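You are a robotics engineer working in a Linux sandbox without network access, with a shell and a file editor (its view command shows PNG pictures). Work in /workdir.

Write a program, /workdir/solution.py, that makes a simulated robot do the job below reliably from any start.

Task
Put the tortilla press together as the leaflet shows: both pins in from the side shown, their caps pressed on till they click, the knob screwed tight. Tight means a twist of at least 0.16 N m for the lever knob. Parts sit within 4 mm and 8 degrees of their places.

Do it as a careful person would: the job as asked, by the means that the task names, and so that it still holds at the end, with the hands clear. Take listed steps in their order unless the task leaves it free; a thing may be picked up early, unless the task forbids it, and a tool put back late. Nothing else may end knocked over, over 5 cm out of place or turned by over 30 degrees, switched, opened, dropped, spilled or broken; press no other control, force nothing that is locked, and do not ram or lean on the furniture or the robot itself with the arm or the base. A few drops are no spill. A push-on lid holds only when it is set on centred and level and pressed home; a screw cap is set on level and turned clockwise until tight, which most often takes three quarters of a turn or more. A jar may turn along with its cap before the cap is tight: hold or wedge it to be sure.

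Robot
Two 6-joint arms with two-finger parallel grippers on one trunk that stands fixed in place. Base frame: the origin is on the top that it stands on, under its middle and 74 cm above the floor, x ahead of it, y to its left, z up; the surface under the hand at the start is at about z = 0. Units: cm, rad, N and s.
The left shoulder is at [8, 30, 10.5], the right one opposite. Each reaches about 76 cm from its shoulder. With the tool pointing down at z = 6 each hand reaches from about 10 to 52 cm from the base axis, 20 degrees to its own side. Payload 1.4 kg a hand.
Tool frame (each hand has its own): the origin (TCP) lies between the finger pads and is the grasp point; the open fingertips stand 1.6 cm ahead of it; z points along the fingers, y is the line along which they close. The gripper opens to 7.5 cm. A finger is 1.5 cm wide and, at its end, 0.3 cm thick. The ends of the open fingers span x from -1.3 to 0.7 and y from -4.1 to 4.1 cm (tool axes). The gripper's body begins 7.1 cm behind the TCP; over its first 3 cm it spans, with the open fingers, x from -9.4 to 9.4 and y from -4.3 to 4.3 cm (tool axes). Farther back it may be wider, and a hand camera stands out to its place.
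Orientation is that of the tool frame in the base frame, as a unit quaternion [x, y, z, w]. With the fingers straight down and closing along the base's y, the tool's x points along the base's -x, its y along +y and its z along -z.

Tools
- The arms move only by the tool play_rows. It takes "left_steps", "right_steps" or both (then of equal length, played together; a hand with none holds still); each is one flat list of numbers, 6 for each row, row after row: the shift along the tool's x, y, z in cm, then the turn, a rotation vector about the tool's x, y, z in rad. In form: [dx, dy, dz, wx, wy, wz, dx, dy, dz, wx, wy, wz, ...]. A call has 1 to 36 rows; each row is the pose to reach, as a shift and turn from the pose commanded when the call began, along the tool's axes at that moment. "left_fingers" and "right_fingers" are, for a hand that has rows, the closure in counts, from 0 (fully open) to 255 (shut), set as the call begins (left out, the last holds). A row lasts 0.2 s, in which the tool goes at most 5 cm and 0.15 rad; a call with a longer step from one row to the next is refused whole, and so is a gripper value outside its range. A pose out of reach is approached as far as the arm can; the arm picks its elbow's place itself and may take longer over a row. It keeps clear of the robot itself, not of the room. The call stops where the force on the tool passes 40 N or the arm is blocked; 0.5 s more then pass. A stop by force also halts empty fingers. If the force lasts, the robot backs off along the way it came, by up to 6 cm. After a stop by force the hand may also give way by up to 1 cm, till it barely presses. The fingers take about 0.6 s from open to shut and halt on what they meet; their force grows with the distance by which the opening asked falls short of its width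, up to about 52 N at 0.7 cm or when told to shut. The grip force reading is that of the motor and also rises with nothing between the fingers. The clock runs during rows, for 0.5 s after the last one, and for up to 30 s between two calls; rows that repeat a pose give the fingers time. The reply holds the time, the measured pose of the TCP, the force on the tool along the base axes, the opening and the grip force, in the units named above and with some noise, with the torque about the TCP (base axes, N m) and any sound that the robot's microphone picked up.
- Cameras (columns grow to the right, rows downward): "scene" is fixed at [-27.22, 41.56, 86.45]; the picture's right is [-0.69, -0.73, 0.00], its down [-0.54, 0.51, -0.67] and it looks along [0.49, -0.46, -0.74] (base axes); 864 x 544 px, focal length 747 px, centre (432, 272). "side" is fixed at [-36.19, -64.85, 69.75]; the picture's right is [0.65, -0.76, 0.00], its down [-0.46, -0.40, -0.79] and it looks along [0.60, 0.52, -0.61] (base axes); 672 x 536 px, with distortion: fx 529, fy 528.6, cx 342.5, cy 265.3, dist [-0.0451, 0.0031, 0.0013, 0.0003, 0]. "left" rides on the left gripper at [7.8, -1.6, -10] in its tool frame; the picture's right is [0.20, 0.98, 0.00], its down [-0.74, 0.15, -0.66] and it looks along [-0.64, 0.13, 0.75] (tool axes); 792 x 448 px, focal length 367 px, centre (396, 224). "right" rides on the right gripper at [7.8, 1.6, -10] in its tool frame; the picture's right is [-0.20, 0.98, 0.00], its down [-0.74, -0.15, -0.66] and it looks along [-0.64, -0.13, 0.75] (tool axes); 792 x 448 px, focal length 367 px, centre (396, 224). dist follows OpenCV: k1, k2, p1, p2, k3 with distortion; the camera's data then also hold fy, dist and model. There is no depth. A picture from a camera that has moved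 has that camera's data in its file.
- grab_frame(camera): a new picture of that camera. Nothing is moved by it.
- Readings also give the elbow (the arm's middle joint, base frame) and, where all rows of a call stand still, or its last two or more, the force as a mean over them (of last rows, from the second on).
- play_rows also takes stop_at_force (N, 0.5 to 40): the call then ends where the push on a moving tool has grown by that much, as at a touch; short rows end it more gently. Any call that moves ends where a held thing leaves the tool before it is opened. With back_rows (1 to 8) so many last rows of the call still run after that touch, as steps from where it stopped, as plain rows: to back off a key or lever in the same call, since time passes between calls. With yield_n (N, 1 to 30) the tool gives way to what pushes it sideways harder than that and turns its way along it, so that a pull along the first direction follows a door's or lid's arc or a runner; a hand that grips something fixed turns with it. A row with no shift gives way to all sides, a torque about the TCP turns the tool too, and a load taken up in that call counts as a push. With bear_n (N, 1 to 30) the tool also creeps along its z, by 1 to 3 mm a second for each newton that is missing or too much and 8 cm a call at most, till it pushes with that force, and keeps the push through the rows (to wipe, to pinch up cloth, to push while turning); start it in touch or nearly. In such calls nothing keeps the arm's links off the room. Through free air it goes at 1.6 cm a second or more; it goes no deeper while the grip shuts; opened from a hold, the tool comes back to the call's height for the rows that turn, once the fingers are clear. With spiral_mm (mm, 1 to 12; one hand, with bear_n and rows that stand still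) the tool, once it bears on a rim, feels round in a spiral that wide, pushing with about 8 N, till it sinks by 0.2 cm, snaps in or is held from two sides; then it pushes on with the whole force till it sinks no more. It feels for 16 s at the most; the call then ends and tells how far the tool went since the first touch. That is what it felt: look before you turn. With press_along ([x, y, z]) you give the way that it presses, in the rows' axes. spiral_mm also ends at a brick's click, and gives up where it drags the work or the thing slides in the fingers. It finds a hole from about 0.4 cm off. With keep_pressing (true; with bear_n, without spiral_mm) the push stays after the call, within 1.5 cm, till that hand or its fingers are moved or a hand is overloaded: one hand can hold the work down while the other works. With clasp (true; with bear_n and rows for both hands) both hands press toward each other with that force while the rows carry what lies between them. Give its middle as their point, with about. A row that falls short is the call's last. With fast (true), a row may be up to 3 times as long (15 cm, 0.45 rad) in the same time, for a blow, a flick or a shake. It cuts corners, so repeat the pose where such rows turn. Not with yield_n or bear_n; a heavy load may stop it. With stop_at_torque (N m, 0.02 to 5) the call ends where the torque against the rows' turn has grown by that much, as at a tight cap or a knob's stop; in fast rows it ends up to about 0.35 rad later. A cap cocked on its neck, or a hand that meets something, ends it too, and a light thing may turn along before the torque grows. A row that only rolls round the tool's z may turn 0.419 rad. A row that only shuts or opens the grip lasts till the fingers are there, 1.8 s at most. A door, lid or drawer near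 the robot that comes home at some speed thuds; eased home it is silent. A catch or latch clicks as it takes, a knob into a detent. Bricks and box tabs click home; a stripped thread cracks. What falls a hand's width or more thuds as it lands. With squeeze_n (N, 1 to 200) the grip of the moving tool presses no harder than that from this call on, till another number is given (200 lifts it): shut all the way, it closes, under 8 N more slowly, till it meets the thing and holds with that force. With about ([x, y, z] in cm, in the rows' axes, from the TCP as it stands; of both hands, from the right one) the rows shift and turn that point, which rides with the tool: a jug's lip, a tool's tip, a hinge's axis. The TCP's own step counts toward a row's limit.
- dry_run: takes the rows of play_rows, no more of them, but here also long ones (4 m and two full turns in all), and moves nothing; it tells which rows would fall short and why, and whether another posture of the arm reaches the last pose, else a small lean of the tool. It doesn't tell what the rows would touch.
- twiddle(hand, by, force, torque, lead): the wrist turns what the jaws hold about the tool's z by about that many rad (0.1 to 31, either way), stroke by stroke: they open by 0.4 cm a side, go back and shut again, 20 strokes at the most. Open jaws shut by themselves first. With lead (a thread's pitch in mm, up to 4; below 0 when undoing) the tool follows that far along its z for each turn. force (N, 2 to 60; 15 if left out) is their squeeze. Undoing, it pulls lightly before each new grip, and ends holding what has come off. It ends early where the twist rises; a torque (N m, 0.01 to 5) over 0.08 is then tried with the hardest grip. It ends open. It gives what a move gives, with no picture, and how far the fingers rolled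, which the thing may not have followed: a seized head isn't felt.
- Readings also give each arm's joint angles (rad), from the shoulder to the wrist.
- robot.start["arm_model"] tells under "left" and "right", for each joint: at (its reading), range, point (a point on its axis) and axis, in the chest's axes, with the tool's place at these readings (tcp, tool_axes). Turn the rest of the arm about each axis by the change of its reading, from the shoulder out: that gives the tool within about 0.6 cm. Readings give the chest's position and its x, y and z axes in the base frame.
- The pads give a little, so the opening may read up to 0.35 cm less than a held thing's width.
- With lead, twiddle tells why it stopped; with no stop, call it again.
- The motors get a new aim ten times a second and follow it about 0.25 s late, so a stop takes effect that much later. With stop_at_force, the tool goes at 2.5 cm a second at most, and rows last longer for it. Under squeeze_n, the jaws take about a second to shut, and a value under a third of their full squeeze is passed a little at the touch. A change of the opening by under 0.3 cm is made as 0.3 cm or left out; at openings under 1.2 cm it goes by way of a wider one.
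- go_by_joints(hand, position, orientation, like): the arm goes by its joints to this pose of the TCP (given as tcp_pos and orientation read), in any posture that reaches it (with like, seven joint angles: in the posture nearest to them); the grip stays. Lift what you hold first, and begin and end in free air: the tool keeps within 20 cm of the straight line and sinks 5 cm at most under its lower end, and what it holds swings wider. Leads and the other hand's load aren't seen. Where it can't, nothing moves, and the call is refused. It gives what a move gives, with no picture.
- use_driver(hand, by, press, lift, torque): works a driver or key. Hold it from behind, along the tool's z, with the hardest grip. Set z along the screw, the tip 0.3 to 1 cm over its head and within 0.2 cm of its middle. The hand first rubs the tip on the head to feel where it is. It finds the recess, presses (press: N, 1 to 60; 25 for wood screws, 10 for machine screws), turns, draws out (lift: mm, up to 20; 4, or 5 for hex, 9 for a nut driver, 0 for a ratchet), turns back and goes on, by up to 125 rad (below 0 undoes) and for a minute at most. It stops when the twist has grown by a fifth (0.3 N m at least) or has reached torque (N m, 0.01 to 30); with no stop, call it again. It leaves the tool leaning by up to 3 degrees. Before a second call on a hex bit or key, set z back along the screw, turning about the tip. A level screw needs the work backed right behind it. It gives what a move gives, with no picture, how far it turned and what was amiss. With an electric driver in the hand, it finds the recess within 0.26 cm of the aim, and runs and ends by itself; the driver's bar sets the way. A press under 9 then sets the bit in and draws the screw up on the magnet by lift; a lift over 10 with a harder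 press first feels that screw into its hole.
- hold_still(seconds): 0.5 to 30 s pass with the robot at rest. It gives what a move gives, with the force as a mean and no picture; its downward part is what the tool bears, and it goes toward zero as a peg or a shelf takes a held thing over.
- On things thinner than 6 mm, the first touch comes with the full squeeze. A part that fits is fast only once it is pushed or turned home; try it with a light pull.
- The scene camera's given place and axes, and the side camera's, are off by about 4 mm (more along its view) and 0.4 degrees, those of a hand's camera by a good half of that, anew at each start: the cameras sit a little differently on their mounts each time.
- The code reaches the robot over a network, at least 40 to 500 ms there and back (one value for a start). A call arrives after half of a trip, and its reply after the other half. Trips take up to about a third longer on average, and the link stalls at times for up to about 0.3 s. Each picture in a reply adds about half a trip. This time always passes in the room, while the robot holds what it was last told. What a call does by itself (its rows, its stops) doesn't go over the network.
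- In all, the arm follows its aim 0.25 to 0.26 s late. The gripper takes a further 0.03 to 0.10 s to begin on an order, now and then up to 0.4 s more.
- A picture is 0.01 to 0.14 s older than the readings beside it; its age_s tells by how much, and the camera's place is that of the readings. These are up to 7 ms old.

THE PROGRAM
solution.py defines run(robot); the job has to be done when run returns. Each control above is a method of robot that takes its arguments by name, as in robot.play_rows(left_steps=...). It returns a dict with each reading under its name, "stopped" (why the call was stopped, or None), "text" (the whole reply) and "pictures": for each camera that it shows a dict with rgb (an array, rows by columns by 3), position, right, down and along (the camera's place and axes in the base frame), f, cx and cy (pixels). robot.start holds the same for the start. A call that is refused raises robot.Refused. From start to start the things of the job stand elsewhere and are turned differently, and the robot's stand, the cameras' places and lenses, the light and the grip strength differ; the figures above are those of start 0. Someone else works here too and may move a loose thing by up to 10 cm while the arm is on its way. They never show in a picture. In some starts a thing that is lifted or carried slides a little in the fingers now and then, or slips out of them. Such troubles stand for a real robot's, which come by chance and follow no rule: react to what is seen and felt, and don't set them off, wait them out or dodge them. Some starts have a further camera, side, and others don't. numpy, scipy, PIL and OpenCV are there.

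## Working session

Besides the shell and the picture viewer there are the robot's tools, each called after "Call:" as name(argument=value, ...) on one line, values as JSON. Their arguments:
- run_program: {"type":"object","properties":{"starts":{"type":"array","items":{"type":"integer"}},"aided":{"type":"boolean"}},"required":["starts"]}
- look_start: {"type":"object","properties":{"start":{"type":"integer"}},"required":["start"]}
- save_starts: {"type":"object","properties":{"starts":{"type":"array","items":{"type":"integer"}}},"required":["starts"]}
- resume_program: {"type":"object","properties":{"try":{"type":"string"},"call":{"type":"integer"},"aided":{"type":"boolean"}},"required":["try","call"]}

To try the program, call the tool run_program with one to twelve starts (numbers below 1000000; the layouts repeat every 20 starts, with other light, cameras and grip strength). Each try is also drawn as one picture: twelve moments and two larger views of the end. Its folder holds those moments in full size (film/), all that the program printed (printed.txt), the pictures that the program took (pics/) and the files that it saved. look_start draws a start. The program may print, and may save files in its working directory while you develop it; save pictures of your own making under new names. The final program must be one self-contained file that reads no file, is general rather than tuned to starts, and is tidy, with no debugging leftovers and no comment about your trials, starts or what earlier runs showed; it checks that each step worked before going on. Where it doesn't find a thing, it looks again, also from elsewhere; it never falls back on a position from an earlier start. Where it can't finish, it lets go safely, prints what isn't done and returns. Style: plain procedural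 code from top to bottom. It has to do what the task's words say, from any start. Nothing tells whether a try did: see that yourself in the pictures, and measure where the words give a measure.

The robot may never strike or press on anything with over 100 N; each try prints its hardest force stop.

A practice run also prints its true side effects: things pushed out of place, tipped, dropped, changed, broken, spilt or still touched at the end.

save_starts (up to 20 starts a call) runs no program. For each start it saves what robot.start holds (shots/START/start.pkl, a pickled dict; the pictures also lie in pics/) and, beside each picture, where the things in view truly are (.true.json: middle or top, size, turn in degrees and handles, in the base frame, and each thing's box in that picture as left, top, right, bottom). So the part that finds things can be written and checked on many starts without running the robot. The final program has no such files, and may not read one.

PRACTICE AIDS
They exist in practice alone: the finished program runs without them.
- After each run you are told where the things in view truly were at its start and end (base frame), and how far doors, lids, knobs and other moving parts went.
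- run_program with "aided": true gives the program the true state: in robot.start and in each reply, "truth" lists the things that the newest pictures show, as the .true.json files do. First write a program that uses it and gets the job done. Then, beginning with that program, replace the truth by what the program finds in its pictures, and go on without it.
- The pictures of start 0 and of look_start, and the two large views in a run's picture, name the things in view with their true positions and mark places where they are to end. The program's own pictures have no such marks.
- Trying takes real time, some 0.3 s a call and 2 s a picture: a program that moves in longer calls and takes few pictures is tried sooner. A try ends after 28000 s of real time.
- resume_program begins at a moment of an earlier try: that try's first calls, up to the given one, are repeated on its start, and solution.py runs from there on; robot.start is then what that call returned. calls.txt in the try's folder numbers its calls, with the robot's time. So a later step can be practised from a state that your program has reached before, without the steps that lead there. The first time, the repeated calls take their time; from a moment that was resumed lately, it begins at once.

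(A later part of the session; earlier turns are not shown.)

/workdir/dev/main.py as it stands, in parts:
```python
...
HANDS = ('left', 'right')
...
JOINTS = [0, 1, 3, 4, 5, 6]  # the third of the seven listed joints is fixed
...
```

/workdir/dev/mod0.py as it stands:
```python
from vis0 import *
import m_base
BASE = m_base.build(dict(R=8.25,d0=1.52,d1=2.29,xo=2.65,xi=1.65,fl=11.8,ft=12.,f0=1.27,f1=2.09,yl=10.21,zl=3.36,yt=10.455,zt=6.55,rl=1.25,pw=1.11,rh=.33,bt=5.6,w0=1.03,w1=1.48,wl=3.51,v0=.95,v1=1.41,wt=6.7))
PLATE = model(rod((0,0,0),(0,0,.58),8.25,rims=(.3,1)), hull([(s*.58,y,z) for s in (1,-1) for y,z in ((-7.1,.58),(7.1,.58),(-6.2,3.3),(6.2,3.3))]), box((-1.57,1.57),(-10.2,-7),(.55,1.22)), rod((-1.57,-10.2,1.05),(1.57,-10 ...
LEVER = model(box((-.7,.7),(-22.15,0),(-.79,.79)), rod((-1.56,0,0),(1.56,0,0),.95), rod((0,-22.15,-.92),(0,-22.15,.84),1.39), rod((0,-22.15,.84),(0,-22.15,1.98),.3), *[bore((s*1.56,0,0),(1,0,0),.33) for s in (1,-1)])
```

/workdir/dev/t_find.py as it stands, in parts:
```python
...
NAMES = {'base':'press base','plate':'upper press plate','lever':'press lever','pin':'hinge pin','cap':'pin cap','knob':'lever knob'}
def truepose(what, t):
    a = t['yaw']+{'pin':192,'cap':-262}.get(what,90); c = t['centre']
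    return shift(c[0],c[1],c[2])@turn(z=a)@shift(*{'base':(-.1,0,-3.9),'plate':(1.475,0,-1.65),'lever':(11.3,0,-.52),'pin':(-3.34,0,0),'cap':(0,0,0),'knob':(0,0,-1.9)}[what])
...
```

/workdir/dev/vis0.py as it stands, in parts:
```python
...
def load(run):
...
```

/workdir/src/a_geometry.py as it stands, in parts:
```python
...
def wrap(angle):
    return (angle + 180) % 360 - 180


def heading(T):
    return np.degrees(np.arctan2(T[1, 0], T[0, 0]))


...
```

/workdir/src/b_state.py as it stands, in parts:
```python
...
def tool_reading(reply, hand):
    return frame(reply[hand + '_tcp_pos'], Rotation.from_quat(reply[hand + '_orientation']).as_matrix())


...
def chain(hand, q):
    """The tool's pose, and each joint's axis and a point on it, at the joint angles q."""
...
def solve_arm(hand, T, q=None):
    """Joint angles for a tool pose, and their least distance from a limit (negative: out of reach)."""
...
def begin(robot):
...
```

View /workdir/start0/pics/000_scene.png

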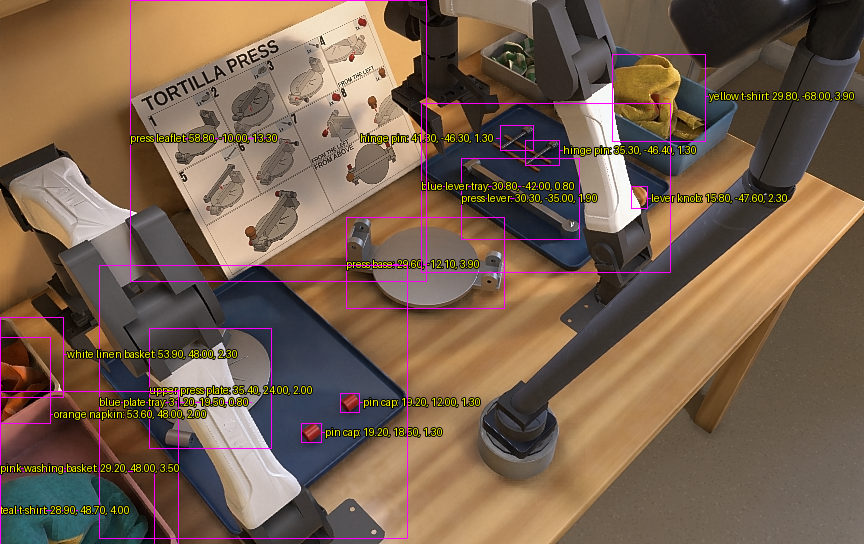

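View /workdir/start0/pics/000_side.png

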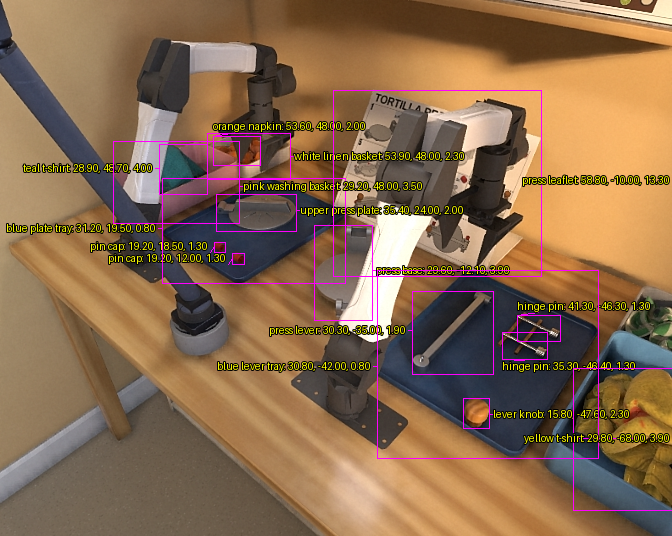

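```bash
cd /workdir; cat solution.py; cat dev/kin0.py; cat dev/t_find.py; cat dev/sheet.py; cat shots/0/*scene*.true.json | head -c 3500; ls shots/0 shots/0/pics; ls runs/003_start3; head -30 runs/003_start3/calls.txt
```

```text
import sys; sys.path.insert(0, '/workdir/dev')
from kin0 import *
def view(h, target, az, lean, dist, row=120):
    T = down([0,0,0], az+180, lean); C = T @ S[h]['cam']
    d = C[:3,:3] @ np.array([0, (row-224)/367, 1]); d /= np.linalg.norm(d)
    T[:3,3] = np.array(target) - d*dist - C[:3,3]
    return T
def plan(tr):
    b = tr('press base')[0]; B = frame([*b['centre'][:2], 0], rz(b['yaw'])); y = b['yaw']
    P = lambda *p: (B @ np.r_[p, 1])[:3]
    pl = tr('upper press plate')[0]; U = frame([*pl['centre'][:2], .4], rz(pl['yaw'])); Q = lambda *p: (U @ np.r_[p, 1])[:3]
    lv = np.array(tr('press lever')[0]['centre']); pin = tr('hinge pin')[0]['centre']; kn = tr('lever knob')[0]['centre']; cap = tr('pin cap')[0]['centre']
    R = [(P(0,0,2), y, -5, 26, 130), (P(0,0,2), y, 10, 27, 130), (P(0,0,2), y-60, 10, 27, 120), (P(0,10,6), y-60, 5, 16, 110), (P(0,10,6), y-90, 25, 16, 110), (P(0,10,6), y, -5, 16, 110), (P(0,10,6), y, 15, 15, 110), (P(0,10,5), y+5, 40, 17, 110),
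         (P(0,0,2), y, 40, 24, 110), (P(0,-10,2), y, 35, 16, 110), (P(0,-10,2), y, 10, 16, 110), (P(0,-10,2), y, -20, 17, 110), (P(0,-10,2), y-45, 20, 16, 110), (P(0,-10,2), y+50, 25, 17, 110),
         (lv, -95, -10, 24, 110), (lv+[11,0,0], -100, 10, 14, 110), (lv+[11,0,0], -170, 10, 14, 110), (pin, -180, 5, 15, 110), (pin, -110, 10, 14, 110), (lv+[-11,0,0], -100, 25, 15, 110), (kn, -200, 25, 16, 110)]
    L = [(Q(0,0,1), 90, -20, 25, 110), (Q(0,0,1), 180, 15, 24, 110), (Q(0,-8,2), 200, 20, 16, 110), (Q(0,-8,2), 260, 20, 16, 110), (Q(0,0,2), 260, 30, 22, 110), (cap, 250, 30, 14, 110), (cap, 180, 10, 14, 110), (cap, 90, 10, 14, 110),
         (P(0,0,2), y+180, 10, 27, 130), (P(0,-10,2), y+180, 20, 16, 110), (P(0,10,6), y+180, 20, 15, 110), (P(0,10,6), y+130, 25, 16, 110)]
    return [('right', view('right', *v)) for v in R] + [('right', down([30,-35,14],0,10))] + [('left', view('left', *v)) for v in L]
def run(robot):
    setup(robot.start, robot); t0 = time.time()
    for h, T in plan(truth):
        if ik(h, T)[1] < .01: print('skip'); continue
        A = S[h]['cmd']; p = arc(h, A, T, 5, .25)
        if np.linalg.norm(A[:3,3]-T[:3,3]) > 9:
            p = [A.copy()]+p+[T.copy()]
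            for X in p[:-1]:
                X[2,3] = max(X[2,3], 11.5)
            p[-2] = p[-2].copy(); T = p[-1]
        play({h: p+[T]}, fast=True); report(h); shot(h)
    h = 'left'; T = down([28,10,12], -90, 20)
    play({h: arc(h, S[h]['cmd'], T)+[T]}); report(h)
    for ax in range(3):
        for s in (.2,.4,.6,.8,.6,.4,.2,0,-.2,-.4,0):
            C = T.copy(); C[ax,3] += s; play({h: [C]}); report(h, f'{ax} {s}')
    pickle.dump((robot.start, LOG), open('log.pkl','wb')); print('wall', time.time()-t0, time.ctime(t0))
if __name__ == '__main__':
    import json
    for n in (3, 17):
        s = pickle.load(open(f'shots/{n}/start.pkl','rb')); setup(s)
        th = json.load(open(f'shots/{n}/pics/000_scene.true.json'))['things']
        for h, T in plan(lambda name: [t for t in th if t['name']==name]):
            q, m = ik(h, T); p = arc(h, S[h]['cmd'], T)
            print(h, T[:3,3].round(1), 'cam', (T@S[h]['cam'])[:3,3].round(1), q.round(2), round(m,2), 'minz', round(min(x[2,3] for x in p),1)); 
            if m>.01: S[h]['cmd']=T
import os, pickle, time
import numpy as np, cv2
from scipy.spatial.transform import Rotation as Rot
np.set_printoptions(precision=3, suppress=True, linewidth=200)
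HANDS = ('left', 'right')
J = [0, 1, 3, 4, 5, 6]
S = {}
LOG = []
inv = np.linalg.inv
def rotm(w): return cv2.Rodrigues(np.asarray(w, float))[0]
def rotv(R): return Rot.from_matrix(R).as_rotvec()
def frame(p=(0,0,0), R=None):
    T = np.eye(4); T[:3,3] = p
    if R is not None: T[:3,:3] = R
    return T
def rz(a): return rotm([0,0,np.radians(a)])
def ry(a): return rotm([0,np.radians(a),0])
def rx(a): return rotm([np.radians(a),0,0])
def down(p, yaw=0, lean=0): return frame(p, rz(yaw) @ np.diag([-1.,1,-1]) @ ry(-lean))
def pose(r, h): return frame(r[h+'_tcp_pos'], Rot.from_quat(r[h+'_orientation']).as_matrix())
def campose(p): return frame(p['position'], Rot.from_matrix(np.c_[p['right'], p['down'], p['along']]).as_matrix())
def setup(start, robot=None):
    S['robot'] = robot; S['r'] = start
    for h in HANDS:
        m = start['arm_model'][h]; c = np.array(start['chest position'])
        S[h] = dict(at=np.array(m['at'])[J], range=np.array(m['range'])[J], point=np.array(m['point'])[J]+c,
            axis=np.array([a/np.linalg.norm(a) for a in np.array(m['axis'])[J]]), tool=frame(np.array(m['tcp'])+c, Rot.from_matrix(np.array(m['tool_axes']).T).as_matrix()))
        S[h]['cmd'] = pose(start, h)
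        if h in start['pictures']: S[h]['cam'] = inv(pose(start,h)) @ campose(start['pictures'][h])
def fk(h, q, jac=False):
    a = S[h]; R = np.eye(3); t = np.zeros(3); ax = []; pt = []
    for i in range(6):
        ax.append(R @ a['axis'][i]); pt.append(R @ a['point'][i] + t)
        R = R @ rotm(a['axis'][i]*(q[i]-a['at'][i])); t = pt[-1] - R @ a['point'][i]
    T = frame(t, R) @ a['tool']
    if not jac: return T
    ax = np.array(ax); pt = np.array(pt)
    return T, np.c_[np.cross(ax, T[:3,3]-pt), ax].T, pt
def diff(A, B): return np.r_[B[:3,3]-A[:3,3], rotv(B[:3,:3] @ A[:3,:3].T)]
def ik(h, T, q=None):
    a = S[h]
    if q is None:
        q = np.array([0, .5, 1.3, 1.3, 1.57, 0.]); d = T[:3,3]-a['point'][0]
        q[0] = np.arctan2(d[1], d[0])*a['axis'][0][2]
        F, Jm, _ = fk(h, q, True); q[5] = diff(F, T)[3:] @ Jm[3:,5]
    q = np.array(q, float)
    for _ in range(40):
        F, Jm, _ = fk(h, q, True); e = diff(F, T)
        if np.abs(e).max() < 1e-5: break
        d = np.linalg.solve(Jm.T@Jm + 1e-6*np.eye(6), Jm.T@e); q += d/max(1, np.abs(d).max()/.4)
    q[5] = (q[5]+np.pi) % (2*np.pi) - np.pi
    return q, (min((q-a['range'][:,0]).min(), (a['range'][:,1]-q).min()) if np.abs(e).max() < 1e-2 else -9)
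def joints(h): return np.array(S['r'][h+'_joint angles'])[J]
def play(paths, **kw):
    n = max(len(p) for p in paths.values())
    for i in range(0, n, 20):
        k = dict(kw); 
        for h, p in paths.items():
            p = (p + [p[-1]]*n)[:n][i:i+20]; A = inv(S[h]['cmd'])
            k[h+'_steps'] = [float(x) for T in p for x in np.r_[(A@T)[:3,3], rotv((A@T)[:3,:3])]]
            S[h]['cmd'] = p[-1]
        r = S['r'] = S['robot'].play_rows(**k)
        LOG.append(('move', {h: S[h]['cmd'] for h in HANDS}, r))
        if r['stopped'] or 'out of reach' in r['text']:
            print('STOP', r['stopped'], [l for l in r['text'].split('\n') if 'reach' in l])
            for h in paths: S[h]['cmd'] = pose(r, h)
            break
    return r
def line(A, B, sp=4., wr=.14):
    d = diff(A, B); n = int(max(1, np.ceil(np.linalg.norm(d[:3])/sp), np.ceil(np.linalg.norm(d[3:])/wr)))
    return [frame(A[:3,3]+d[:3]*k/n, rotm(d[3:]*k/n) @ A[:3,:3]) for k in range(1, n+1)]
def arc(h, A, B, sp=4., wr=.14):
    qa = ik(h, A)[0]; qb = ik(h, B)[0]; out = []; last = A; prev = A
    for s in np.linspace(0, 1, 200)[1:]:
        T = fk(h, qa+(qb-qa)*s); d = diff(last, T)
        if np.linalg.norm(d[:3]) > sp or np.linalg.norm(d[3:]) > wr: out.append(prev); last = prev
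        prev = T
    return out+[B]
def report(h, tag=''):
    r = S['r']; M = pose(r, h); C = S[h]['cmd']; d = diff(C, M)
    print(tag, h, r['time'], 'at', M[:3,3], 'err', d[:3], 'dq', 1000*(ik(h, M, joints(h))[0]-ik(h, C, joints(h))[0]).round(4), 'F', r[h+'_contact_force'], 'gap', r[h+'_finger_gap'])
def shot(c, tag=''):
    g = S['robot'].grab_frame(camera=c); LOG.append(('pic', c, g, S['r'], tag)); return g
def truth(name):
    for e in LOG[::-1]:
        t = [t for t in e[2].get('truth', []) if t['name'] == name]
        if t: return t
    return [t for t in S['robot'].start['truth'] if t['name'] == name]
import pickle, json, time, types, sys
from main import *
np.set_printoptions(precision=1, suppress=True)
NAMES = {'base':'press base','plate':'upper press plate','lever':'press lever','pin':'hinge pin','cap':'pin cap','knob':'lever knob'}
def truepose(what, t):
    a = t['yaw']+{'pin':192,'cap':-262}.get(what,90); c = t['centre']
    return shift(c[0],c[1],c[2])@turn(z=a)@shift(*{'base':(-.1,0,-3.9),'plate':(1.475,0,-1.65),'lever':(11.3,0,-.52),'pin':(-3.34,0,0),'cap':(0,0,0),'knob':(0,0,-1.9)}[what])
if __name__=='__main__':
  for n in map(int, sys.argv[1:]):
    s = pickle.load(open(f'../shots/{n}/start.pkl','rb')); begin(types.SimpleNamespace(start=s)); th = {}
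    for c in s['pictures']:
        for t in json.load(open(f'../shots/{n}/pics/000_{c}.true.json'))['things']: th[(t['name'],tuple(t['centre']))] = t
    tr = lambda name: [t for t in th.values() if t['name']==name]
    pic = prepare('scene', s['pictures']['scene']); out = [f'{n}', str(find_trays([pic]))]
    for h, nm in zip(HANDS, ('blue plate tray','blue lever tray')): t = tr(nm)[0]; out.append('%.1f/%.0f' % (norm(S['trays'][h][:2,3]-t['centre'][:2]), wrap(heading(S['trays'][h])-t['yaw']-90)))
    L, R = S['trays']['left'][:2,3], S['trays']['right'][:2,3]
    for what, c, half in (('base',(L+R)/2-[3,0],(16,10)),('plate',L,(12,9)),('lever',R,(9,13)),('pin',R,(16,13)),('cap',L,(17,14)),('knob',R,(17,13))):
        t0 = time.time(); F = search(pic, what, c, half); o = f'| {what} {time.time()-t0:.1f}s'
        for sc, T in F[:3 if what=='pin' else 1 if what=='cap' else 2]:
            e = min((norm(apply(T,MIDDLE[what])-apply(truepose(what,t),MIDDLE[what])), abs(wrap(heading(T)-heading(truepose(what,t))))*(what not in('knob','cap'))) for t in tr(NAMES[what]))
            o += ' %.2f%s' % (sc, '+' if e[0]<2.5 and e[1]<10 else '-')
        out.append(o)
    print(*out)
import sys
from PIL import Image, ImageDraw
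def sheet(files, out, cols=4, w=450, crop=None):
    ims=[Image.open(f).convert('RGB') for f in files]
    if crop: ims=[i.crop(crop) for i in ims]
    h=int(w*ims[0].size[1]/ims[0].size[0])
    W=Image.new('RGB',(cols*w,h*((len(ims)+cols-1)//cols)))
    for k,(im,f) in enumerate(zip(ims,files)):
        im=im.resize((w,h),Image.LANCZOS); ImageDraw.Draw(im).text((3,3),f.split('/')[-1],fill=(255,255,0))
        W.paste(im,((k%cols)*w,(k//cols)*h))
    W.save(out)
if __name__=='__main__':
    a=sys.argv[1:]; crop=None
    if ',' in a[2]: crop=tuple(map(int,a.pop(2).split(',')))
    sheet(a[2:],'/workdir/tmp/s.png',int(a[0]),int(a[1]),crop)
shots/0:
pics
start.pkl

shots/0/pics:
000_left.json
000_left.png
000_left.true.json
000_right.json
000_right.png
000_right.true.json
000_scene.json
000_scene.png
000_scene.true.json
000_side.json
000_side.png
000_side.true.json
calls.txt
film
film.png
log.pkl
pics
printed.txt
solution.py
1 2.9 s play_rows
2 3.1 s grab_frame
3 5.0 s play_rows
4 5.2 s grab_frame
5 7.5 s play_rows
6 7.7 s grab_frame
7 9.3 s play_rows
8 9.4 s grab_frame
9 11.8 s play_rows
10 11.9 s grab_frame
11 13.3 s play_rows
12 13.4 s grab_frame
13 15.4 s play_rows
14 15.5 s grab_frame
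15 17.5 s play_rows
16 17.7 s grab_frame
17 19.0 s play_rows
18 19.2 s grab_frame
19 20.7 s play_rows
20 20.9 s grab_frame
21 22.8 s play_rows
22 22.9 s grab_frame
23 25.3 s play_rows
24 25.5 s grab_frame
25 28.0 s play_rows
26 28.2 s grab_frame
27 30.4 s play_rows
28 30.5 s grab_frame
29 32.5 s play_rows
30 32.6 s grab_framecat: 'shots/0/*scene*.true.json': No such file or directory
```

```bash
cd /workdir; python3 -c "
import json,pickle
for t in json.load(open('shots/0/pics/000_scene.true.json'))['things']: print(t)
s,L=pickle.load(open('runs/003_start3/log.pkl','rb'))
print([k for k in L[0][2]]); print(L[0][2]['text']); print(L[0][2].get('truth'))
print([k for k in L[1][2]]); print(L[1][2]['text'])
import numpy as np
print(s['arm_model']['left'])
"; ls -la runs/003_start3/log.pkl; df -h /workdir | tail -1
```

```text
{'name': 'press base', 'centre': [29.6, -12.1, 3.9], 'size': [16.5, 23.8, 7.8], 'yaw': -55.0, 'tilt': 0, 'foot_top_z': [0.0, 7.8], 'box': [346, 217, 504, 308]}
{'name': 'upper press plate', 'centre': [35.4, 24.0, 2.0], 'size': [16.5, 19.4, 3.3], 'yaw': -144.0, 'tilt': 0, 'foot_top_z': [0.4, 3.7], 'box': [149, 328, 271, 448]}
{'name': 'press lever', 'centre': [30.3, -35.0, 1.9], 'size': [3.1, 24.5, 2.9], 'yaw': -90.0, 'tilt': 0, 'foot_top_z': [0.4, 3.3], 'box': [461, 158, 579, 239]}
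{'name': 'hinge pin', 'centre': [35.3, -46.4, 1.3], 'size': [1.7, 1.7, 8.1], 'yaw': -101.0, 'tilt': 90, 'foot_top_z': [0.4, 2.2], 'box': [525, 140, 559, 165]}
{'name': 'hinge pin', 'centre': [41.3, -46.3, 1.3], 'size': [1.7, 1.7, 8.1], 'yaw': -101.0, 'tilt': 90, 'foot_top_z': [0.4, 2.2], 'box': [500, 125, 533, 150]}
{'name': 'lever knob', 'centre': [15.8, -47.6, 2.3], 'size': [3.6, 3.6, 3.8], 'yaw': 31.0, 'tilt': 0, 'foot_top_z': [0.4, 4.2], 'box': [631, 186, 647, 208]}
{'name': 'pin cap', 'centre': [19.2, 18.5, 1.3], 'size': [1.7, 1.7, 1.9], 'yaw': 171.0, 'tilt': 90, 'foot_top_z': [0.4, 2.1], 'box': [301, 423, 321, 442]}
{'name': 'pin cap', 'centre': [19.2, 12.0, 1.3], 'size': [1.7, 1.7, 1.9], 'yaw': 171.0, 'tilt': 90, 'foot_top_z': [0.4, 2.1], 'box': [340, 393, 359, 412]}
{'name': 'blue plate tray', 'centre': [31.2, 19.5, 0.8], 'size': [28.0, 35.0, 1.6], 'yaw': -90.0, 'tilt': 0, 'foot_top_z': [0.0, 1.6], 'box': [99, 265, 407, 538]}
{'name': 'blue lever tray', 'centre': [30.8, -42.0, 0.8], 'size': [28.0, 35.0, 1.6], 'yaw': -90.0, 'tilt': 0, 'foot_top_z': [0.0, 1.6], 'box': [421, 103, 670, 272]}
{'name': 'teal t-shirt', 'centre': [28.9, 48.7, 4.0], 'corners': [[20.5, 51.7, 1.3], [18.8, 41.3, 1.0], [39.6, 48.8, 1.3], [36.0, 56.6, 2.7]], 'top_z': 12.5, 'own_corners': [[29.1, 40.9, 0.5], [28.9, 47.4, 0.5], [38.0, 53.5, 0.5], [21.0, 42.9, 0.5]], 'lies_open': 0.18, 'neck': [30.5, 56.0, 1.6], 'box': [0, 471, 154, 544]}
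{'name': 'pink washing basket', 'centre': [29.2, 48.0, 3.5], 'size': [18.6, 28.4, 7.0], 'yaw': -90.0, 'tilt': 0, 'foot_top_z': [0.0, 7.0], 'box': [0, 391, 178, 544]}
{'name': 'orange napkin', 'centre': [53.6, 48.0, 2.0], 'corners': [[46.2, 56.3, 1.2], [48.0, 40.0, 0.5], [59.9, 39.5, 1.4], [62.5, 56.1, 2.2]], 'top_z': 5.8, 'own_corners': [[45.4, 53.6, 0.5], [48.0, 40.0, 0.5], [59.2, 39.1, 2.7], [62.5, 56.1, 2.2]], 'lies_open': 0.31, 'box': [0, 337, 50, 423]}
{'name': 'white linen basket', 'centre': [53.9, 48.0, 2.3], 'size': [18.6, 18.0, 4.5], 'yaw': -90.0, 'tilt': 0, 'foot_top_z': [0.0, 4.5], 'box': [0, 317, 63, 397]}
{'name': 'press leaflet', 'centre': [58.8, -10.0, 13.3], 'size': [42.0, 19.3, 26.5], 'yaw': -90.0, 'tilt': 0, 'foot_top_z': [0.0, 26.5], 'box': [130, 0, 426, 281]}
{'name': 'yellow t-shirt', 'centre': [29.8, -68.0, 3.9], 'corners': [[19.6, -75.7, 1.1], [36.8, -72.3, 1.3], [39.9, -63.3, 1.3], [23.5, -60.6, 1.0]], 'top_z': 11.8, 'own_corners': [[29.1, -72.9, 0.6], [30.8, -68.4, 0.5], [37.9, -62.7, 0.5], [19.2, -69.7, 0.5]], 'lies_open': 0.18, 'neck': [28.8, -63.8, 1.1], 'box': [612, 54, 705, 141]}
['stopped', 'text', 'time', 'left_tcp_pos', 'left_orientation', 'left_contact_force', 'left_mean force', 'left_torque', 'left_finger_gap', 'left_finger_force', 'left_joint angles', 'left_elbow', 'right_tcp_pos', 'right_orientation', 'right_contact_force', 'right_mean force', 'right_torque', 'right_finger_gap', 'right_finger_force', 'right_joint angles', 'right_elbow', "right joints allow a turn about the tool's z of", 'chest position', 'chest axes', 'truth', 'pictures']
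time: 2.9
left_tcp_pos: [39.68, 29.62, 11.05]
left_orientation: [0.0, 1.0, -0.003, -0.013]
left_contact_force: [-0.5, -0.7, 0.2]
left_mean force: [-0.12, -0.35, -0.22]
left_torque: [0.01, -0.03, -0.01]
left_finger_gap: 7.5
left_finger_force: 0.0
left_joint angles: [0.007, 0.45, 0.0, 1.335, 1.382, 1.566, 0.007]
left_elbow: [19.49, 29.89, 34.31]
right_tcp_pos: [24.99, -7.01, 14.99]
right_orientation: [0.777, -0.624, -0.067, -0.051]
right_contact_force: [-0.5, -2.1, -1.7]
right_mean force: [1.4, 1.33, 0.41]
right_torque: [-0.02, 0.01, 0.0]
right_finger_gap: 7.5
right_finger_force: 0.1
right_joint angles: [0.918, 0.115, 0.0, 1.587, 1.335, 1.44, -0.864]
right_elbow: [8.99, -26.01, 36.69]
right joints allow a turn about the tool's z of: [3.142, -1.047]
chest position: [0.0, -0.01, 10.51]
chest axes: [[1.0, 0.0, 0.0], [0.0, 1.0, 0.0], [0.0, 0.0, 1.0]]
[{'name': 'press base', 'centre': [24.2, -0.5, 3.9], 'size': [16.5, 23.8, 7.8], 'yaw': -77.0, 'tilt': 0, 'foot_top_z': [0.0, 7.8]}, {'name': 'upper press plate', 'centre': [40.3, 31.5, 2.0], 'size': [16.5, 19.4, 3.3], 'yaw': -90.0, 'tilt': 0, 'foot_top_z': [0.4, 3.7]}, {'name': 'press lever', 'centre': [34.6, -23.0, 1.9], 'size': [3.1, 24.5, 2.9], 'yaw': -87.0, 'tilt': 0, 'foot_top_z': [0.4, 3.3]}, {'name': 'hinge pin', 'centre': [40.2, -34.1, 1.3], 'size': [1.7, 1.7, 8.1], 'yaw': -99.0, 'tilt': 90, 'foot_top_z': [0.4, 2.2]}, {'name': 'hinge pin', 'centre': [46.2, -33.8, 1.3], 'size': [1.7, 1.7, 8.1], 'yaw': -99.0, 'tilt': 90, 'foot_top_z': [0.4, 2.2]}, {'name': 'lever knob', 'centre': [23.8, -36.6, 2.3], 'size': [3.6, 3.6, 3.8], 'yaw': 94.0, 'tilt': 0, 'foot_top_z': [0.4, 4.2]}, {'name': 'pin cap', 'centre': [24.2, 28.5, 1.3], 'size': [1.7, 1.7, 1.9], 'yaw': 172.0, 'tilt': 90, 'foot_top_z': [0.4, 2.1]}, {'name': 'pin cap', 'centre':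 [24.2, 22.0, 1.3], 'size': [1.7, 1.7, 1.9], 'yaw': 172.0, 'tilt': 90, 'foot_top_z': [0.4, 2.1]}, {'name': 'blue plate tray', 'centre': [36.2, 29.5, 0.8], 'size': [28.0, 35.0, 1.6], 'yaw': -90.0, 'tilt': 0, 'foot_top_z': [0.0, 1.6]}, {'name': 'blue lever tray', 'centre': [35.5, -29.9, 0.8], 'size': [28.0, 35.0, 1.6], 'yaw': -87.0, 'tilt': 0, 'foot_top_z': [0.0, 1.6]}, {'name': 'pink washing basket', 'centre': [34.2, 58.0, 3.5], 'size': [18.6, 28.4, 7.0], 'yaw': -90.0, 'tilt': 0, 'foot_top_z': [0.0, 7.0]}, {'name': 'teal t-shirt', 'centre': [33.9, 58.7, 4.0], 'corners': [[25.5, 61.7, 1.3], [23.8, 51.3, 1.0], [44.6, 58.8, 1.3], [41.0, 66.6, 2.7]], 'top_z': 12.5, 'own_corners': [[34.1, 50.9, 0.5], [33.9, 57.4, 0.5], [43.0, 63.5, 0.5], [26.0, 52.9, 0.5]], 'lies_open': 0.18, 'neck': [35.5, 66.0, 1.6]}, {'name': 'orange napkin', 'centre': [58.6, 58.0, 2.0], 'corners': [[51.2, 66.3, 1.2], [53.0, 50.0, 0.5], [64.9, 49.5, 1.4], [67.5, 66.1, 2.2]], 'top_z': 5.8, 'own_corners': [[50.4, 63.6, 0.5], [53.0, 50.0, 0.5], [64.2, 49.1, 2.7], [67.5, 66.1, 2.2]], 'lies_open': 0.31}, {'name': 'white linen basket', 'centre': [58.9, 58.0, 2.3], 'size': [18.6, 18.0, 4.5], 'yaw': -90.0, 'tilt': 0, 'foot_top_z': [0.0, 4.5]}, {'name': 'press leaflet', 'centre': [63.8, 0.0, 13.3], 'size': [42.0, 19.3, 26.5], 'yaw': -90.0, 'tilt': 0, 'foot_top_z': [0.0, 26.5]}]
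['stopped', 'text', 'taken', 'truth', 'pictures']
taken
{'at': [0.00663, 0.4496, 0.0, 1.33483, 1.38282, 1.56556, 0.00768], 'range': [[-2.58309, 3.01942], [-1.53589, 2.05949], [0.0, 0.0], [0.03491, 3.05433], [-1.53589, 1.53589], [0.03491, 3.10669], [-2.05949, 2.05949]], 'point': [[6.0, 30.0, -4.09], [8.0, 29.98, 0.0], [8.0, 29.98, 0.0], [19.47, 29.91, 23.78], [44.69, 29.74, 24.45], [48.45, 29.72, 16.95], [44.41, 29.73, 13.52]], 'axis': [[0.0, 0.0, -1.0], [0.0066, 1.0, 0.0], [0.0, 0.0, 0.0], [0.0066, 1.0, 0.0], [0.0066, 1.0, 0.0], [0.9997, -0.0066, -0.0257], [0.0257, 0.005, 0.9997]], 'slides': [False, False, False, False, False, False, False], 'tcp': [39.67, 29.66, 0.54], 'tool_axes': [[-0.9997, -0.0011, 0.0257], [-0.0012, 1.0, -0.005], [-0.0257, -0.005, -0.9997]]}
-rw-r--r-- 1 agent agent 39114343 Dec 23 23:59 runs/003_start3/log.pkl
/dev/vda        252G  1.7G   80G   3% /
```

```bash
cd /workdir/dev; export OMP_NUM_THREADS=1; cat > lay.py <<'EOF'
from t_find import *
for n in range(20):
    s = pickle.load(open(f'../shots/{n}/start.pkl','rb')); th = {}
    for c in s['pictures']:
        for t in json.load(open(f'../shots/{n}/pics/000_{c}.true.json'))['things']: th[(t['name'],tuple(t['centre']))] = t
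    tr = lambda name: [t for t in th.values() if t['name']==name]
    o=[f'{n:2d}']
    for nm in ('blue plate tray','blue lever tray','press leaflet'): t=tr(nm)[0]; o.append('%s(%.0f,%.0f,%.0f)'%(nm.split()[1][:3],*t['centre'][:2],wrap(t['yaw']+90)))
    for w in NAMES:
        for t in tr(NAMES[w]):
            T=truepose(w,t); o.append('%s(%.0f,%.0f,%.0f)'%(w[:2],T[0,3],T[1,3],heading(T)))
    print(*o)
EOF
python3 lay.py; cat reach.py
```

```text
 0 pla(31,20,0) lev(31,-42,0) lea(59,-10,0) ba(30,-12,35) pl(36,23,-54) le(42,-35,0) pi(35,-50,91) pi(41,-50,91) ca(19,18,-91) ca(19,12,-91) kn(16,-48,121)
 1 pla(34,40,5) lev(35,-20,-3) lea(64,10,0) ba(27,8,177) pl(36,38,126) le(46,-14,-3) pi(39,-28,88) pi(45,-29,88) ca(23,38,-84) ca(23,32,-84) kn(20,-28,-18)
from mod0 import *
setup(pickle.load(open('../shots/0/start.pkl','rb')))
def mg(h,T):
    q,m = ik(h,T); return min(m, q[2]-.7)
def hand(p, yaw, lean, roll, g=(0,0,1.)): return frame(p, rz(yaw)@rx(roll))@down((0,0,0),0,lean)@frame(-np.array(g))
print('pin pick: rows lean 0,15; cols roll -20,0,20 (x yaw off 0,-8)')
for p,y in (((35.3,-49.8,1.3),90),((40,-44.3,1.3),90),((46.2,-37,1.3),93),((45.7,-28.7,1.3),90)):
    print(p, [[round(mg('right',hand(p,y+o,l,r)),2).item() for o in (0,-8) for r in (-20,0,20)] for l in (0,15)])
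print('cap pick lean 0,20,30,40; roll -15,0')
for p in ((19.2,12,1.3),(19.2,18.5,1.3),(24.2,23.5,1.3),(24.2,28.5,1.3),(24.2,33.5,1.3),(24.2,38.5,1.3)):
    print(p, [[round(float(mg('left',hand(p,-90,l,r))),2) for r in (-15,0)] for l in (0,20,30,40)])
for xc in (24,28,32):
  for yc in (-11,0,10):
    f=lambda h,T: round(float(mg(h,T)),2)
    print(xc,yc,'plate',f('left',hand((xc-.5,yc,9),0,0,0)),'pinlo',[f('right',hand((xc-10.2,yc-d,3.4),90,15,0)) for d in (11,3.4)],'pinhi',[f('right',hand((xc+10.5,yc-3.4,6.6),90,15,r)) for r in (0,-15,-30)],
      'push',[f('right',hand((xc+x,yc-4,z),90,45,0)) for x,z in ((-10.2,3.4),(10.5,6.6))],'cap',[f('left',hand((xc+x,yc+3.6,z),-90,35,0)) for x,z in ((-10.2,3.4),(10.5,6.6))],'lever',f('right',hand((xc-1.5,yc,9.5),0,0,0)),'knob',[f('right',hand((xc-11.7,yc,12),y,0,0)) for y in (0,60,120)])Traceback (most recent call last):
  File "/workdir/dev/lay.py", line 8, in <module>
    for nm in ('blue plate tray','blue lever tray','press leaflet'): t=tr(nm)[0]; o.append('%s(%.0f,%.0f,%.0f)'%(nm.split()[1][:3],*t['centre'][:2],wrap(t['yaw']+90)))
                                                                       ~~~~~~^^^
IndexError: list index out of range
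```

```bash
cd /workdir/dev; export OMP_NUM_THREADS=1; sed -i "s/for nm in ('blue plate tray','blue lever tray','press leaflet'): t=tr(nm)\[0\]; o.append/for nm,t in [(nm,t) for nm in ('blue plate tray','blue lever tray','press leaflet') for t in tr(nm)]: o.append/" lay.py; python3 lay.py; ls ../tmp | head -50
```

```text
 0 pla(31,20,0) lev(31,-42,0) lea(59,-10,0) ba(30,-12,35) pl(36,23,-54) le(42,-35,0) pi(35,-50,91) pi(41,-50,91) ca(19,18,-91) ca(19,12,-91) kn(16,-48,121)
 1 pla(34,40,5) lev(35,-20,-3) lea(64,10,0) ba(27,8,177) pl(36,38,126) le(46,-14,-3) pi(39,-28,88) pi(45,-29,88) ca(23,38,-84) ca(23,32,-84) kn(20,-28,-18)
 2 pla(35,30,3) lev(36,-31,2) ba(25,1,14) pl(39,28,-48) le(46,-24,2) pi(40,-39,92) pi(46,-38,92) ca(23,28,-87) ca(23,22,-87) kn(22,-43,137)
 3 pla(36,30,0) lev(36,-30,3) ba(24,-1,13) pl(42,32,0) le(46,-22,3) pi(40,-37,93) pi(46,-37,93) ca(24,28,-90) ca(24,22,-90) kn(24,-37,-176)
 4 pla(31,20,0) lev(30,-40,0) lea(59,-10,0) ba(21,-11,164) pl(37,22,0) le(41,-33,0) pi(35,-47,91) pi(41,-47,91) ca(19,18,-90) ca(19,12,-90) kn(16,-50,37)
 5 pla(36,24,0) lev(36,-34,0) lea(64,-5,0) ba(29,-5,15) pl(41,23,104) le(47,-28,0) pi(41,-42,90) pi(47,-42,90) ca(24,24,-90) ca(24,17,-90) kn(21,-42,121)
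 6 pla(35,39,-1) lev(35,-20,-1) lea(64,10,0) ba(32,9,17) pl(41,36,56) le(46,-13,-1) pi(40,-28,90) pi(46,-28,90) ca(23,38,-90) ca(23,32,-90) kn(24,-27,-14)
 7 pla(36,30,0) lev(36,-30,0) ba(33,1,-27) pl(41,29,-68) le(47,-22,0) pi(41,-37,90) pi(47,-37,90) ca(24,28,-90) ca(24,22,-90) kn(24,-34,108)
 8 pla(36,24,0) lev(36,-36,0) lea(64,-6,0) ba(22,-7,-24) pl(44,30,81) le(46,-29,0) pi(40,-44,90) pi(46,-44,90) ca(24,24,-91) ca(24,17,-91) kn(20,-47,5)
 9 pla(36,24,0) lev(34,-36,-3) lea(64,-5,0) ba(41,-5,71) pl(40,21,-161) le(46,-29,-3) pi(39,-44,87) pi(45,-44,87) ca(24,24,-90) ca(24,17,-90) kn(21,-42,48)
10 pla(36,40,0) lev(35,-21,-2) lea(64,10,0) ba(29,7,168) pl(41,38,91) le(46,-14,-2) pi(39,-29,88) pi(45,-29,88) ca(24,38,-90) ca(24,32,-90) kn(22,-24,-95)
11 pla(31,20,0) lev(30,-41,0) lea(59,-10,0) ba(20,-9,13) pl(33,21,106) le(41,-34,0) pi(35,-49,91) pi(41,-49,91) ca(19,18,-90) ca(19,12,-90) kn(14,-50,45)
12 pla(36,40,0) lev(34,-21,-5) lea(64,10,0) ba(34,9,-23) pl(39,42,-159) le(46,-15,-5) pi(38,-29,85) pi(44,-30,85) ca(24,38,-91) ca(24,32,-91) kn(19,-28,-42)
13 pla(31,20,0) lev(31,-40,1) ba(25,-10,31) pl(38,16,10) le(42,-33,1) pi(36,-48,91) pi(42,-47,91) ca(19,18,-90) ca(19,12,-90) kn(22,-47,49)
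14 pla(36,30,0) lev(35,-32,-2) ba(28,-1,167) pl(39,35,90) le(46,-25,-2) pi(39,-40,88) pi(45,-40,88) ca(24,28,-91) ca(24,22,-91) kn(23,-42,178)
15 pla(36,40,0) lev(35,-21,0) lea(64,10,0) ba(38,8,164) pl(40,41,-92) le(46,-14,0) pi(40,-29,90) pi(46,-29,90) ca(24,38,-90) ca(24,32,-90) kn(23,-25,-143)
16 pla(36,34,0) lev(35,-25,-2) lea(64,5,0) ba(24,5,96) pl(38,40,151) le(46,-18,-2) pi(39,-33,88) pi(45,-33,88) ca(24,34,-91) ca(24,27,-91) kn(21,-28,-35)
17 pla(36,34,0) lev(36,-24,0) lea(64,5,0) ba(25,5,-21) pl(41,36,0) le(47,-18,0) pi(41,-32,90) pi(47,-32,90) ca(24,33,-90) ca(24,27,-90) kn(27,-30,0)
18 pla(36,34,0) lev(36,-25,2) lea(64,5,0) ba(38,5,1) pl(38,29,-172) le(46,-17,2) pi(40,-32,92) pi(46,-32,92) ca(24,33,-89) ca(24,27,-89) kn(20,-33,35)
19 pla(36,30,0) lev(35,-30,2) ba(38,-0,34) pl(42,32,0) le(46,-23,2) pi(40,-38,92) pi(46,-38,93) ca(24,28,-90) ca(24,22,-90) kn(20,-36,172)
a.txt
b.txt
leaf.png
obs.pkl
s.png
sc0.png
sc1.png
sc2.png
sc3.png
sc4.png
t.png
```

View /workdir/tmp/leaf.png

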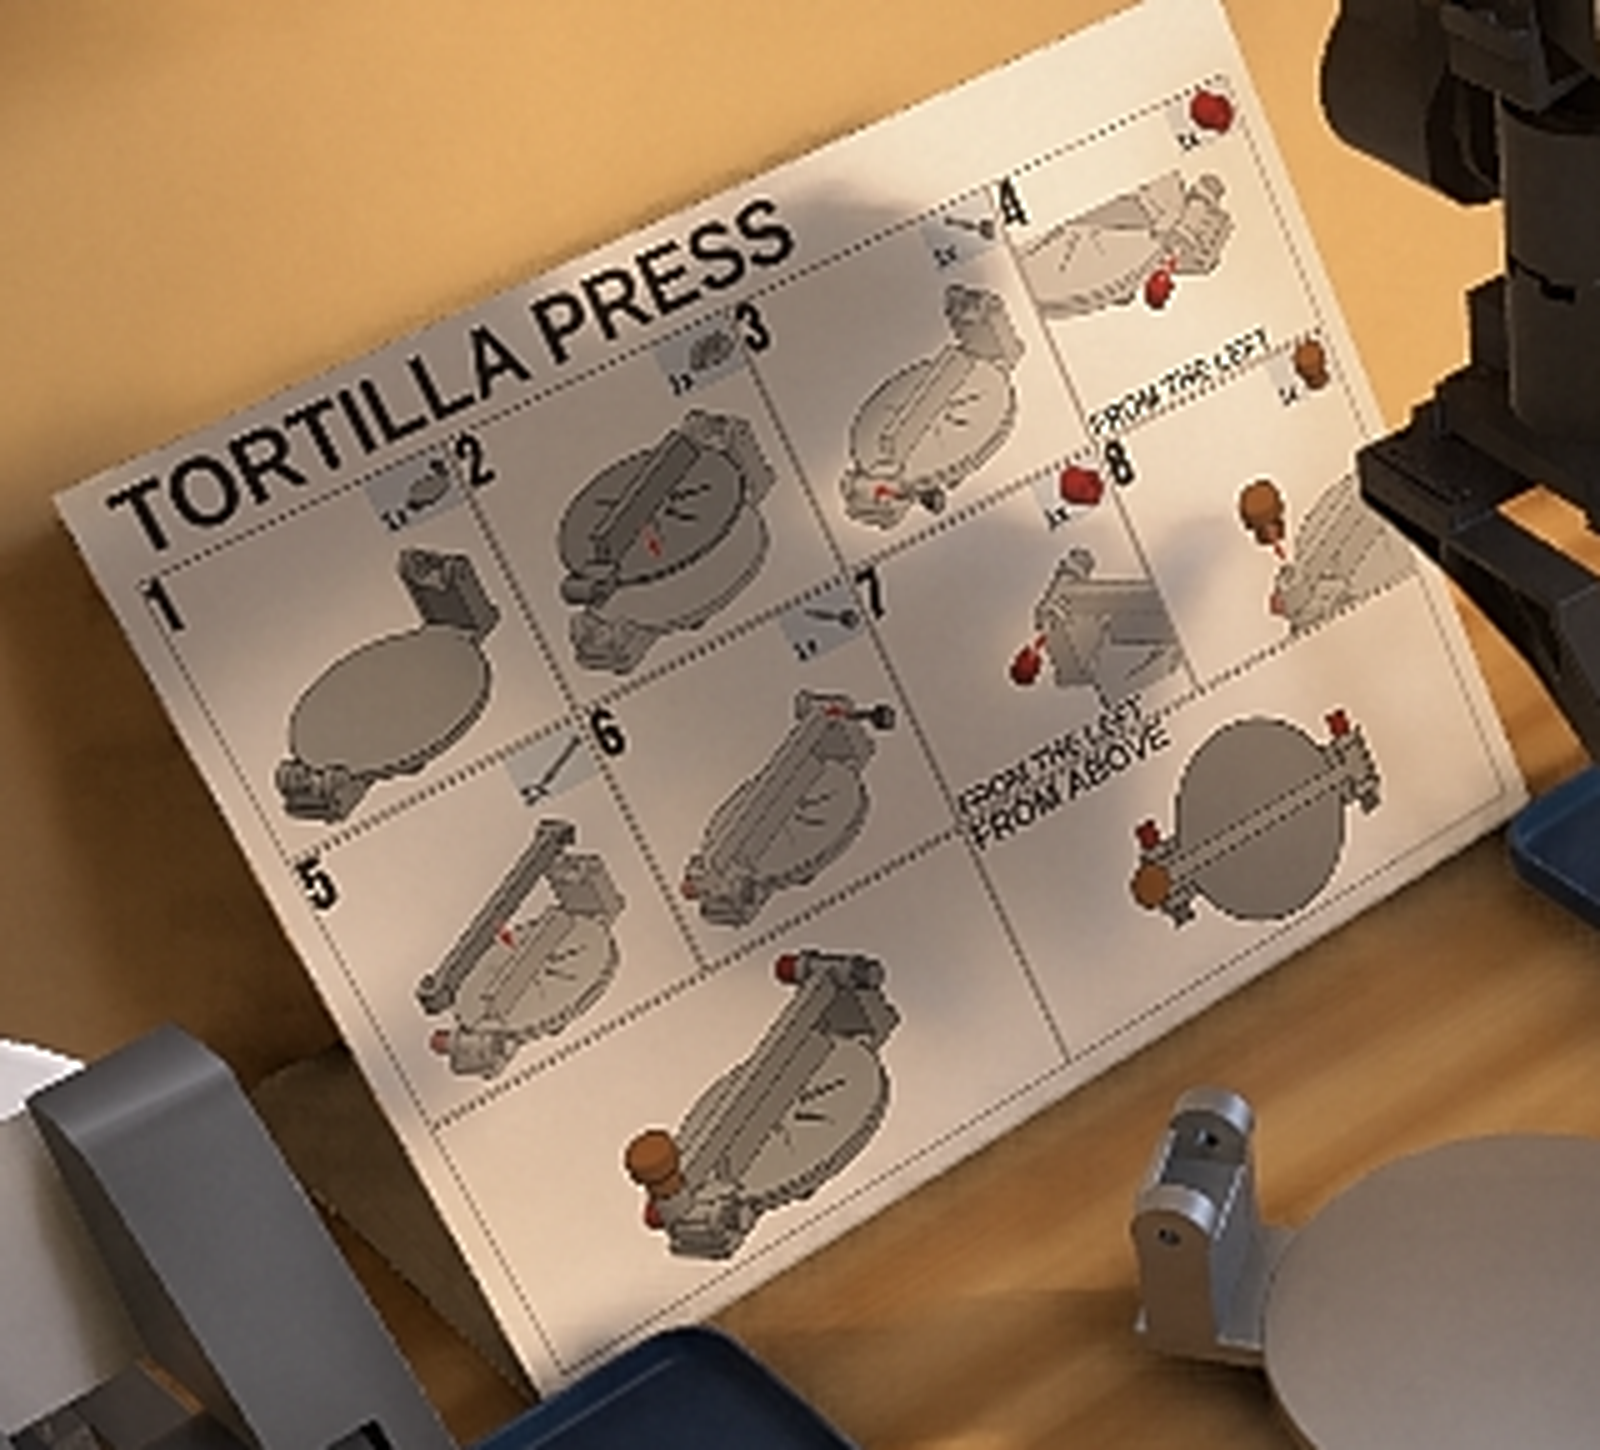

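```bash
cd /workdir/dev; export OMP_NUM_THREADS=1; cat > t_kp.py <<'EOF'
from t_find import *
np.set_printoptions(precision=2, suppress=True, linewidth=200)
for run in ('003_start3','003_start5'):
    s,L=pickle.load(open(f'../runs/{run}/log.pkl','rb')); begin(types.SimpleNamespace(start=s))
    for h in HANDS:
        D=[];Tq=[];last=None
        for e in L:
            if e[0]!='move' or e[2]['stopped']: continue
            r=e[2]; C=e[1][h]
            if last is not None and np.allclose(C,last): continue
            last=C
            q0=np.array(r[h+'_joint angles'])[JOINTS]; q=solve_arm(h,tool_reading(r,h),q0)[0]; qc=solve_arm(h,C,q0)[0]
            T,ax,pt=chain(h,q); J=np.hstack([np.cross(ax,(T[:3,3]-pt)/100),ax])
            D.append(qc-q); Tq.append(J@np.r_[r[h+'_contact_force'],r[h+'_torque']])
        D=np.array(D);Tq=np.array(Tq)
        print(run,h,len(D),'|dq| mrad',1000*np.median(abs(D-D.mean(0)),0),'mean',1000*D.mean(0),'|tau|',np.median(abs(Tq),0),'kp',np.array([-np.polyfit(D[:,j],Tq[:,j],1)[0] for j in range(6)]),'corr',np.array([np.corrcoef(D[:,j],Tq[:,j])[0,1] for j in range(6)]))
    if run=='003_start3':
        h='left'; prev=None
        for e in [e for e in L if e[0]=='move'][-23:]:
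            r=e[2]; q0=np.array(r[h+'_joint angles'])[JOINTS]; q=solve_arm(h,tool_reading(r,h),q0)[0]; qc=solve_arm(h,e[1][h],q0)[0]
            if prev is None: prev=qc
            print((1000*(qc-prev)).round(0),(1000*(q-prev)).round(1),(1000*(q0-q)).round(0))
EOF
python3 t_kp.py
```

```text
003_start3 left 47 |dq| mrad [1.63 3.3  3.33 3.82 1.2  1.89] mean [-0.68 -0.04 -1.5  -1.23 -1.05  0.48] |tau| [0.12 0.22 0.5  0.32 0.07 0.05] kp [ -4.14 -19.7   59.15 -13.    -0.04  -0.91] corr [ 0.09  0.27 -0.46  0.13  0.    0.05]
003_start3 right 20 |dq| mrad [3.37 3.01 6.38 6.74 4.83 6.05] mean [-0.8   0.33  2.85 -3.02 -1.79 -1.44] |tau| [0.18 0.36 0.79 0.53 0.07 0.06] kp [  6.77 -48.05  17.36  -9.66   8.72   5.64] corr [-0.13  0.71 -0.42  0.32 -0.43 -0.48]
[0. 0. 0. 0. 0. 0.] [ 3.  -5.3  4.6  5.8  0.5  0.8] [ 1.  1.  1. -2.  1.  1.]
[-5. -4.  4.  2. -1. -5.] [-1.4 -5.9  5.7  3.9  1.6 -0.7] [-0.  1.  0.  2. -0. -2.]
[-11.  -9.   9.   3.  -2. -11.] [-7.3 -6.5  6.9  3.3  0.2 -7.8] [ 1.  2. -1.  2.  1.  0.]
[-16. -13.  13.   5.  -4. -16.] [-12.2  -6.4   7.    3.9   1.1 -11.5] [ 0.  2. -1.  2.  0. -1.]
[-22. -18.  17.   6.  -5. -22.] [-15.4 -10.7  12.3   3.6   2.3 -15. ] [-1.  1.  1.  0. -1. -2.]
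[-16. -13.  13.   5.  -4. -16.] [-12.6 -11.9  13.    3.6   3.  -13.6] [-1.  2. -0.  0. -2. -1.]
[-11.  -9.   9.   3.  -2. -11.] [-11.7 -10.1  11.2   5.6   1.3 -12.8] [-0.  1.  2. -2.  0.  0.]
[-5. -4.  4.  2. -1. -5.] [-3.3 -7.8 10.5  3.9  3.3 -4.5] [-1. -1.  0. -0. -2. -1.]
[-0.  0.  0. -0.  0. -0.] [ 0.  -3.8  9.9 -0.2  1.8 -2.4] [ 0.  1.  1. -1. -0.  2.]
[ 5.  5. -4. -2.  1.  5.] [ 6.7  1.   3.8 -2.8  3.1  4.6] [-1. -0.  0.  2. -2. -2.]
[11.  9. -9. -3.  2. 11.] [10.1  7.   0.6 -4.3  2.   8. ] [-1.  1. -2.  1. -1.  0.]
[-0.  0.  0. -0. -0. -0.] [ 4.4  6.5  0.1 -1.9  0.8  2.2] [-0.  1. -0.  1.  1.  0.]
[-0. -0. -8.  8. -0. -0.] [ 3.7  4.4 -1.7  2.3  0.6  1.6] [ 1.  0. -1.  1. -0. -0.]
[ -0.  -0. -16.  16.  -0.  -0.] [ 2.2  3.7 -8.  11.7  0.4 -0.3] [ 0.  1. -0. -1.  1.  2.]
[ -0.  -0. -24.  24.   0.  -0.] [  1.6   3.1 -15.4  19.8   0.3  -0.9] [ 1. -1.  0. -0.  1.  2.]
[ -0.  -0. -32.  32.   0.  -0.] [ -0.3   1.5 -18.9  25.1   0.1   0. ] [ 1. -1. -0.  2.  1. -1.]
[ -0.  -0. -24.  24.   0.  -0.] [  0.3   1.4 -18.7  23.1   1.8  -2.2] [ 0. -1. -0. -0. -0.  2.]
[ -0.  -0. -16.  16.   0.  -0.] [ -0.7   0.8 -12.9  18.2  -0.4  -3. ] [ 1. -0.  1. -3.  2.  2.]
[-0. -0. -8.  8.  0. -0.] [-0.2  1.4 -6.3 11.  -0.3 -2.4] [ 0. -1.  1. -2.  2.  2.]
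[-0.  0. -0. -0.  0. -0.] [ 0.5  0.6  2.7  2.4 -0.1 -1.7] [-0. -0. -1. -1.  2.  1.]
[-0.  0.  8. -8.  0. -0.] [ 0.7  0.6 11.5 -6.3 -0.1 -1.5] [ 2. -0.  1.  0.  2.  1.]
[ -0.   0.  15. -16.   0.  -0.] [  1.6   0.   17.  -13.7   2.   -0.5] [-1.  0.  1.  0. -1. -0.]
[-0.  0. -0. -0. -0. -0.] [ 0.2 -0.1  3.6  0.2  1.7 -2. ] [ 0.  1.  0.  0. -0. -1.]
003_start5 left 44 |dq| mrad [ 2.65 35.61 55.32 24.33  2.38 37.25] mean [ -3.55 -25.18  50.52 -29.87  -4.31 -37.95] |tau| [0.14 0.27 0.67 0.4  0.06 0.06] kp [ 2.96  0.37  0.07 -1.02 -0.55  0.14] corr [-0.36 -0.16 -0.02  0.2   0.23 -0.35]
003_start5 right 19 |dq| mrad [3.08 3.91 6.04 3.57 2.93 3.96] mean [ 1.63 -0.86  0.87  1.69 -0.13  0.95] |tau| [0.16 0.26 0.49 0.23 0.07 0.03] kp [  7.49 -29.05  41.28 -36.94   2.59   0.61] corr [-0.14  0.46 -0.39  0.24 -0.07 -0.04]
```

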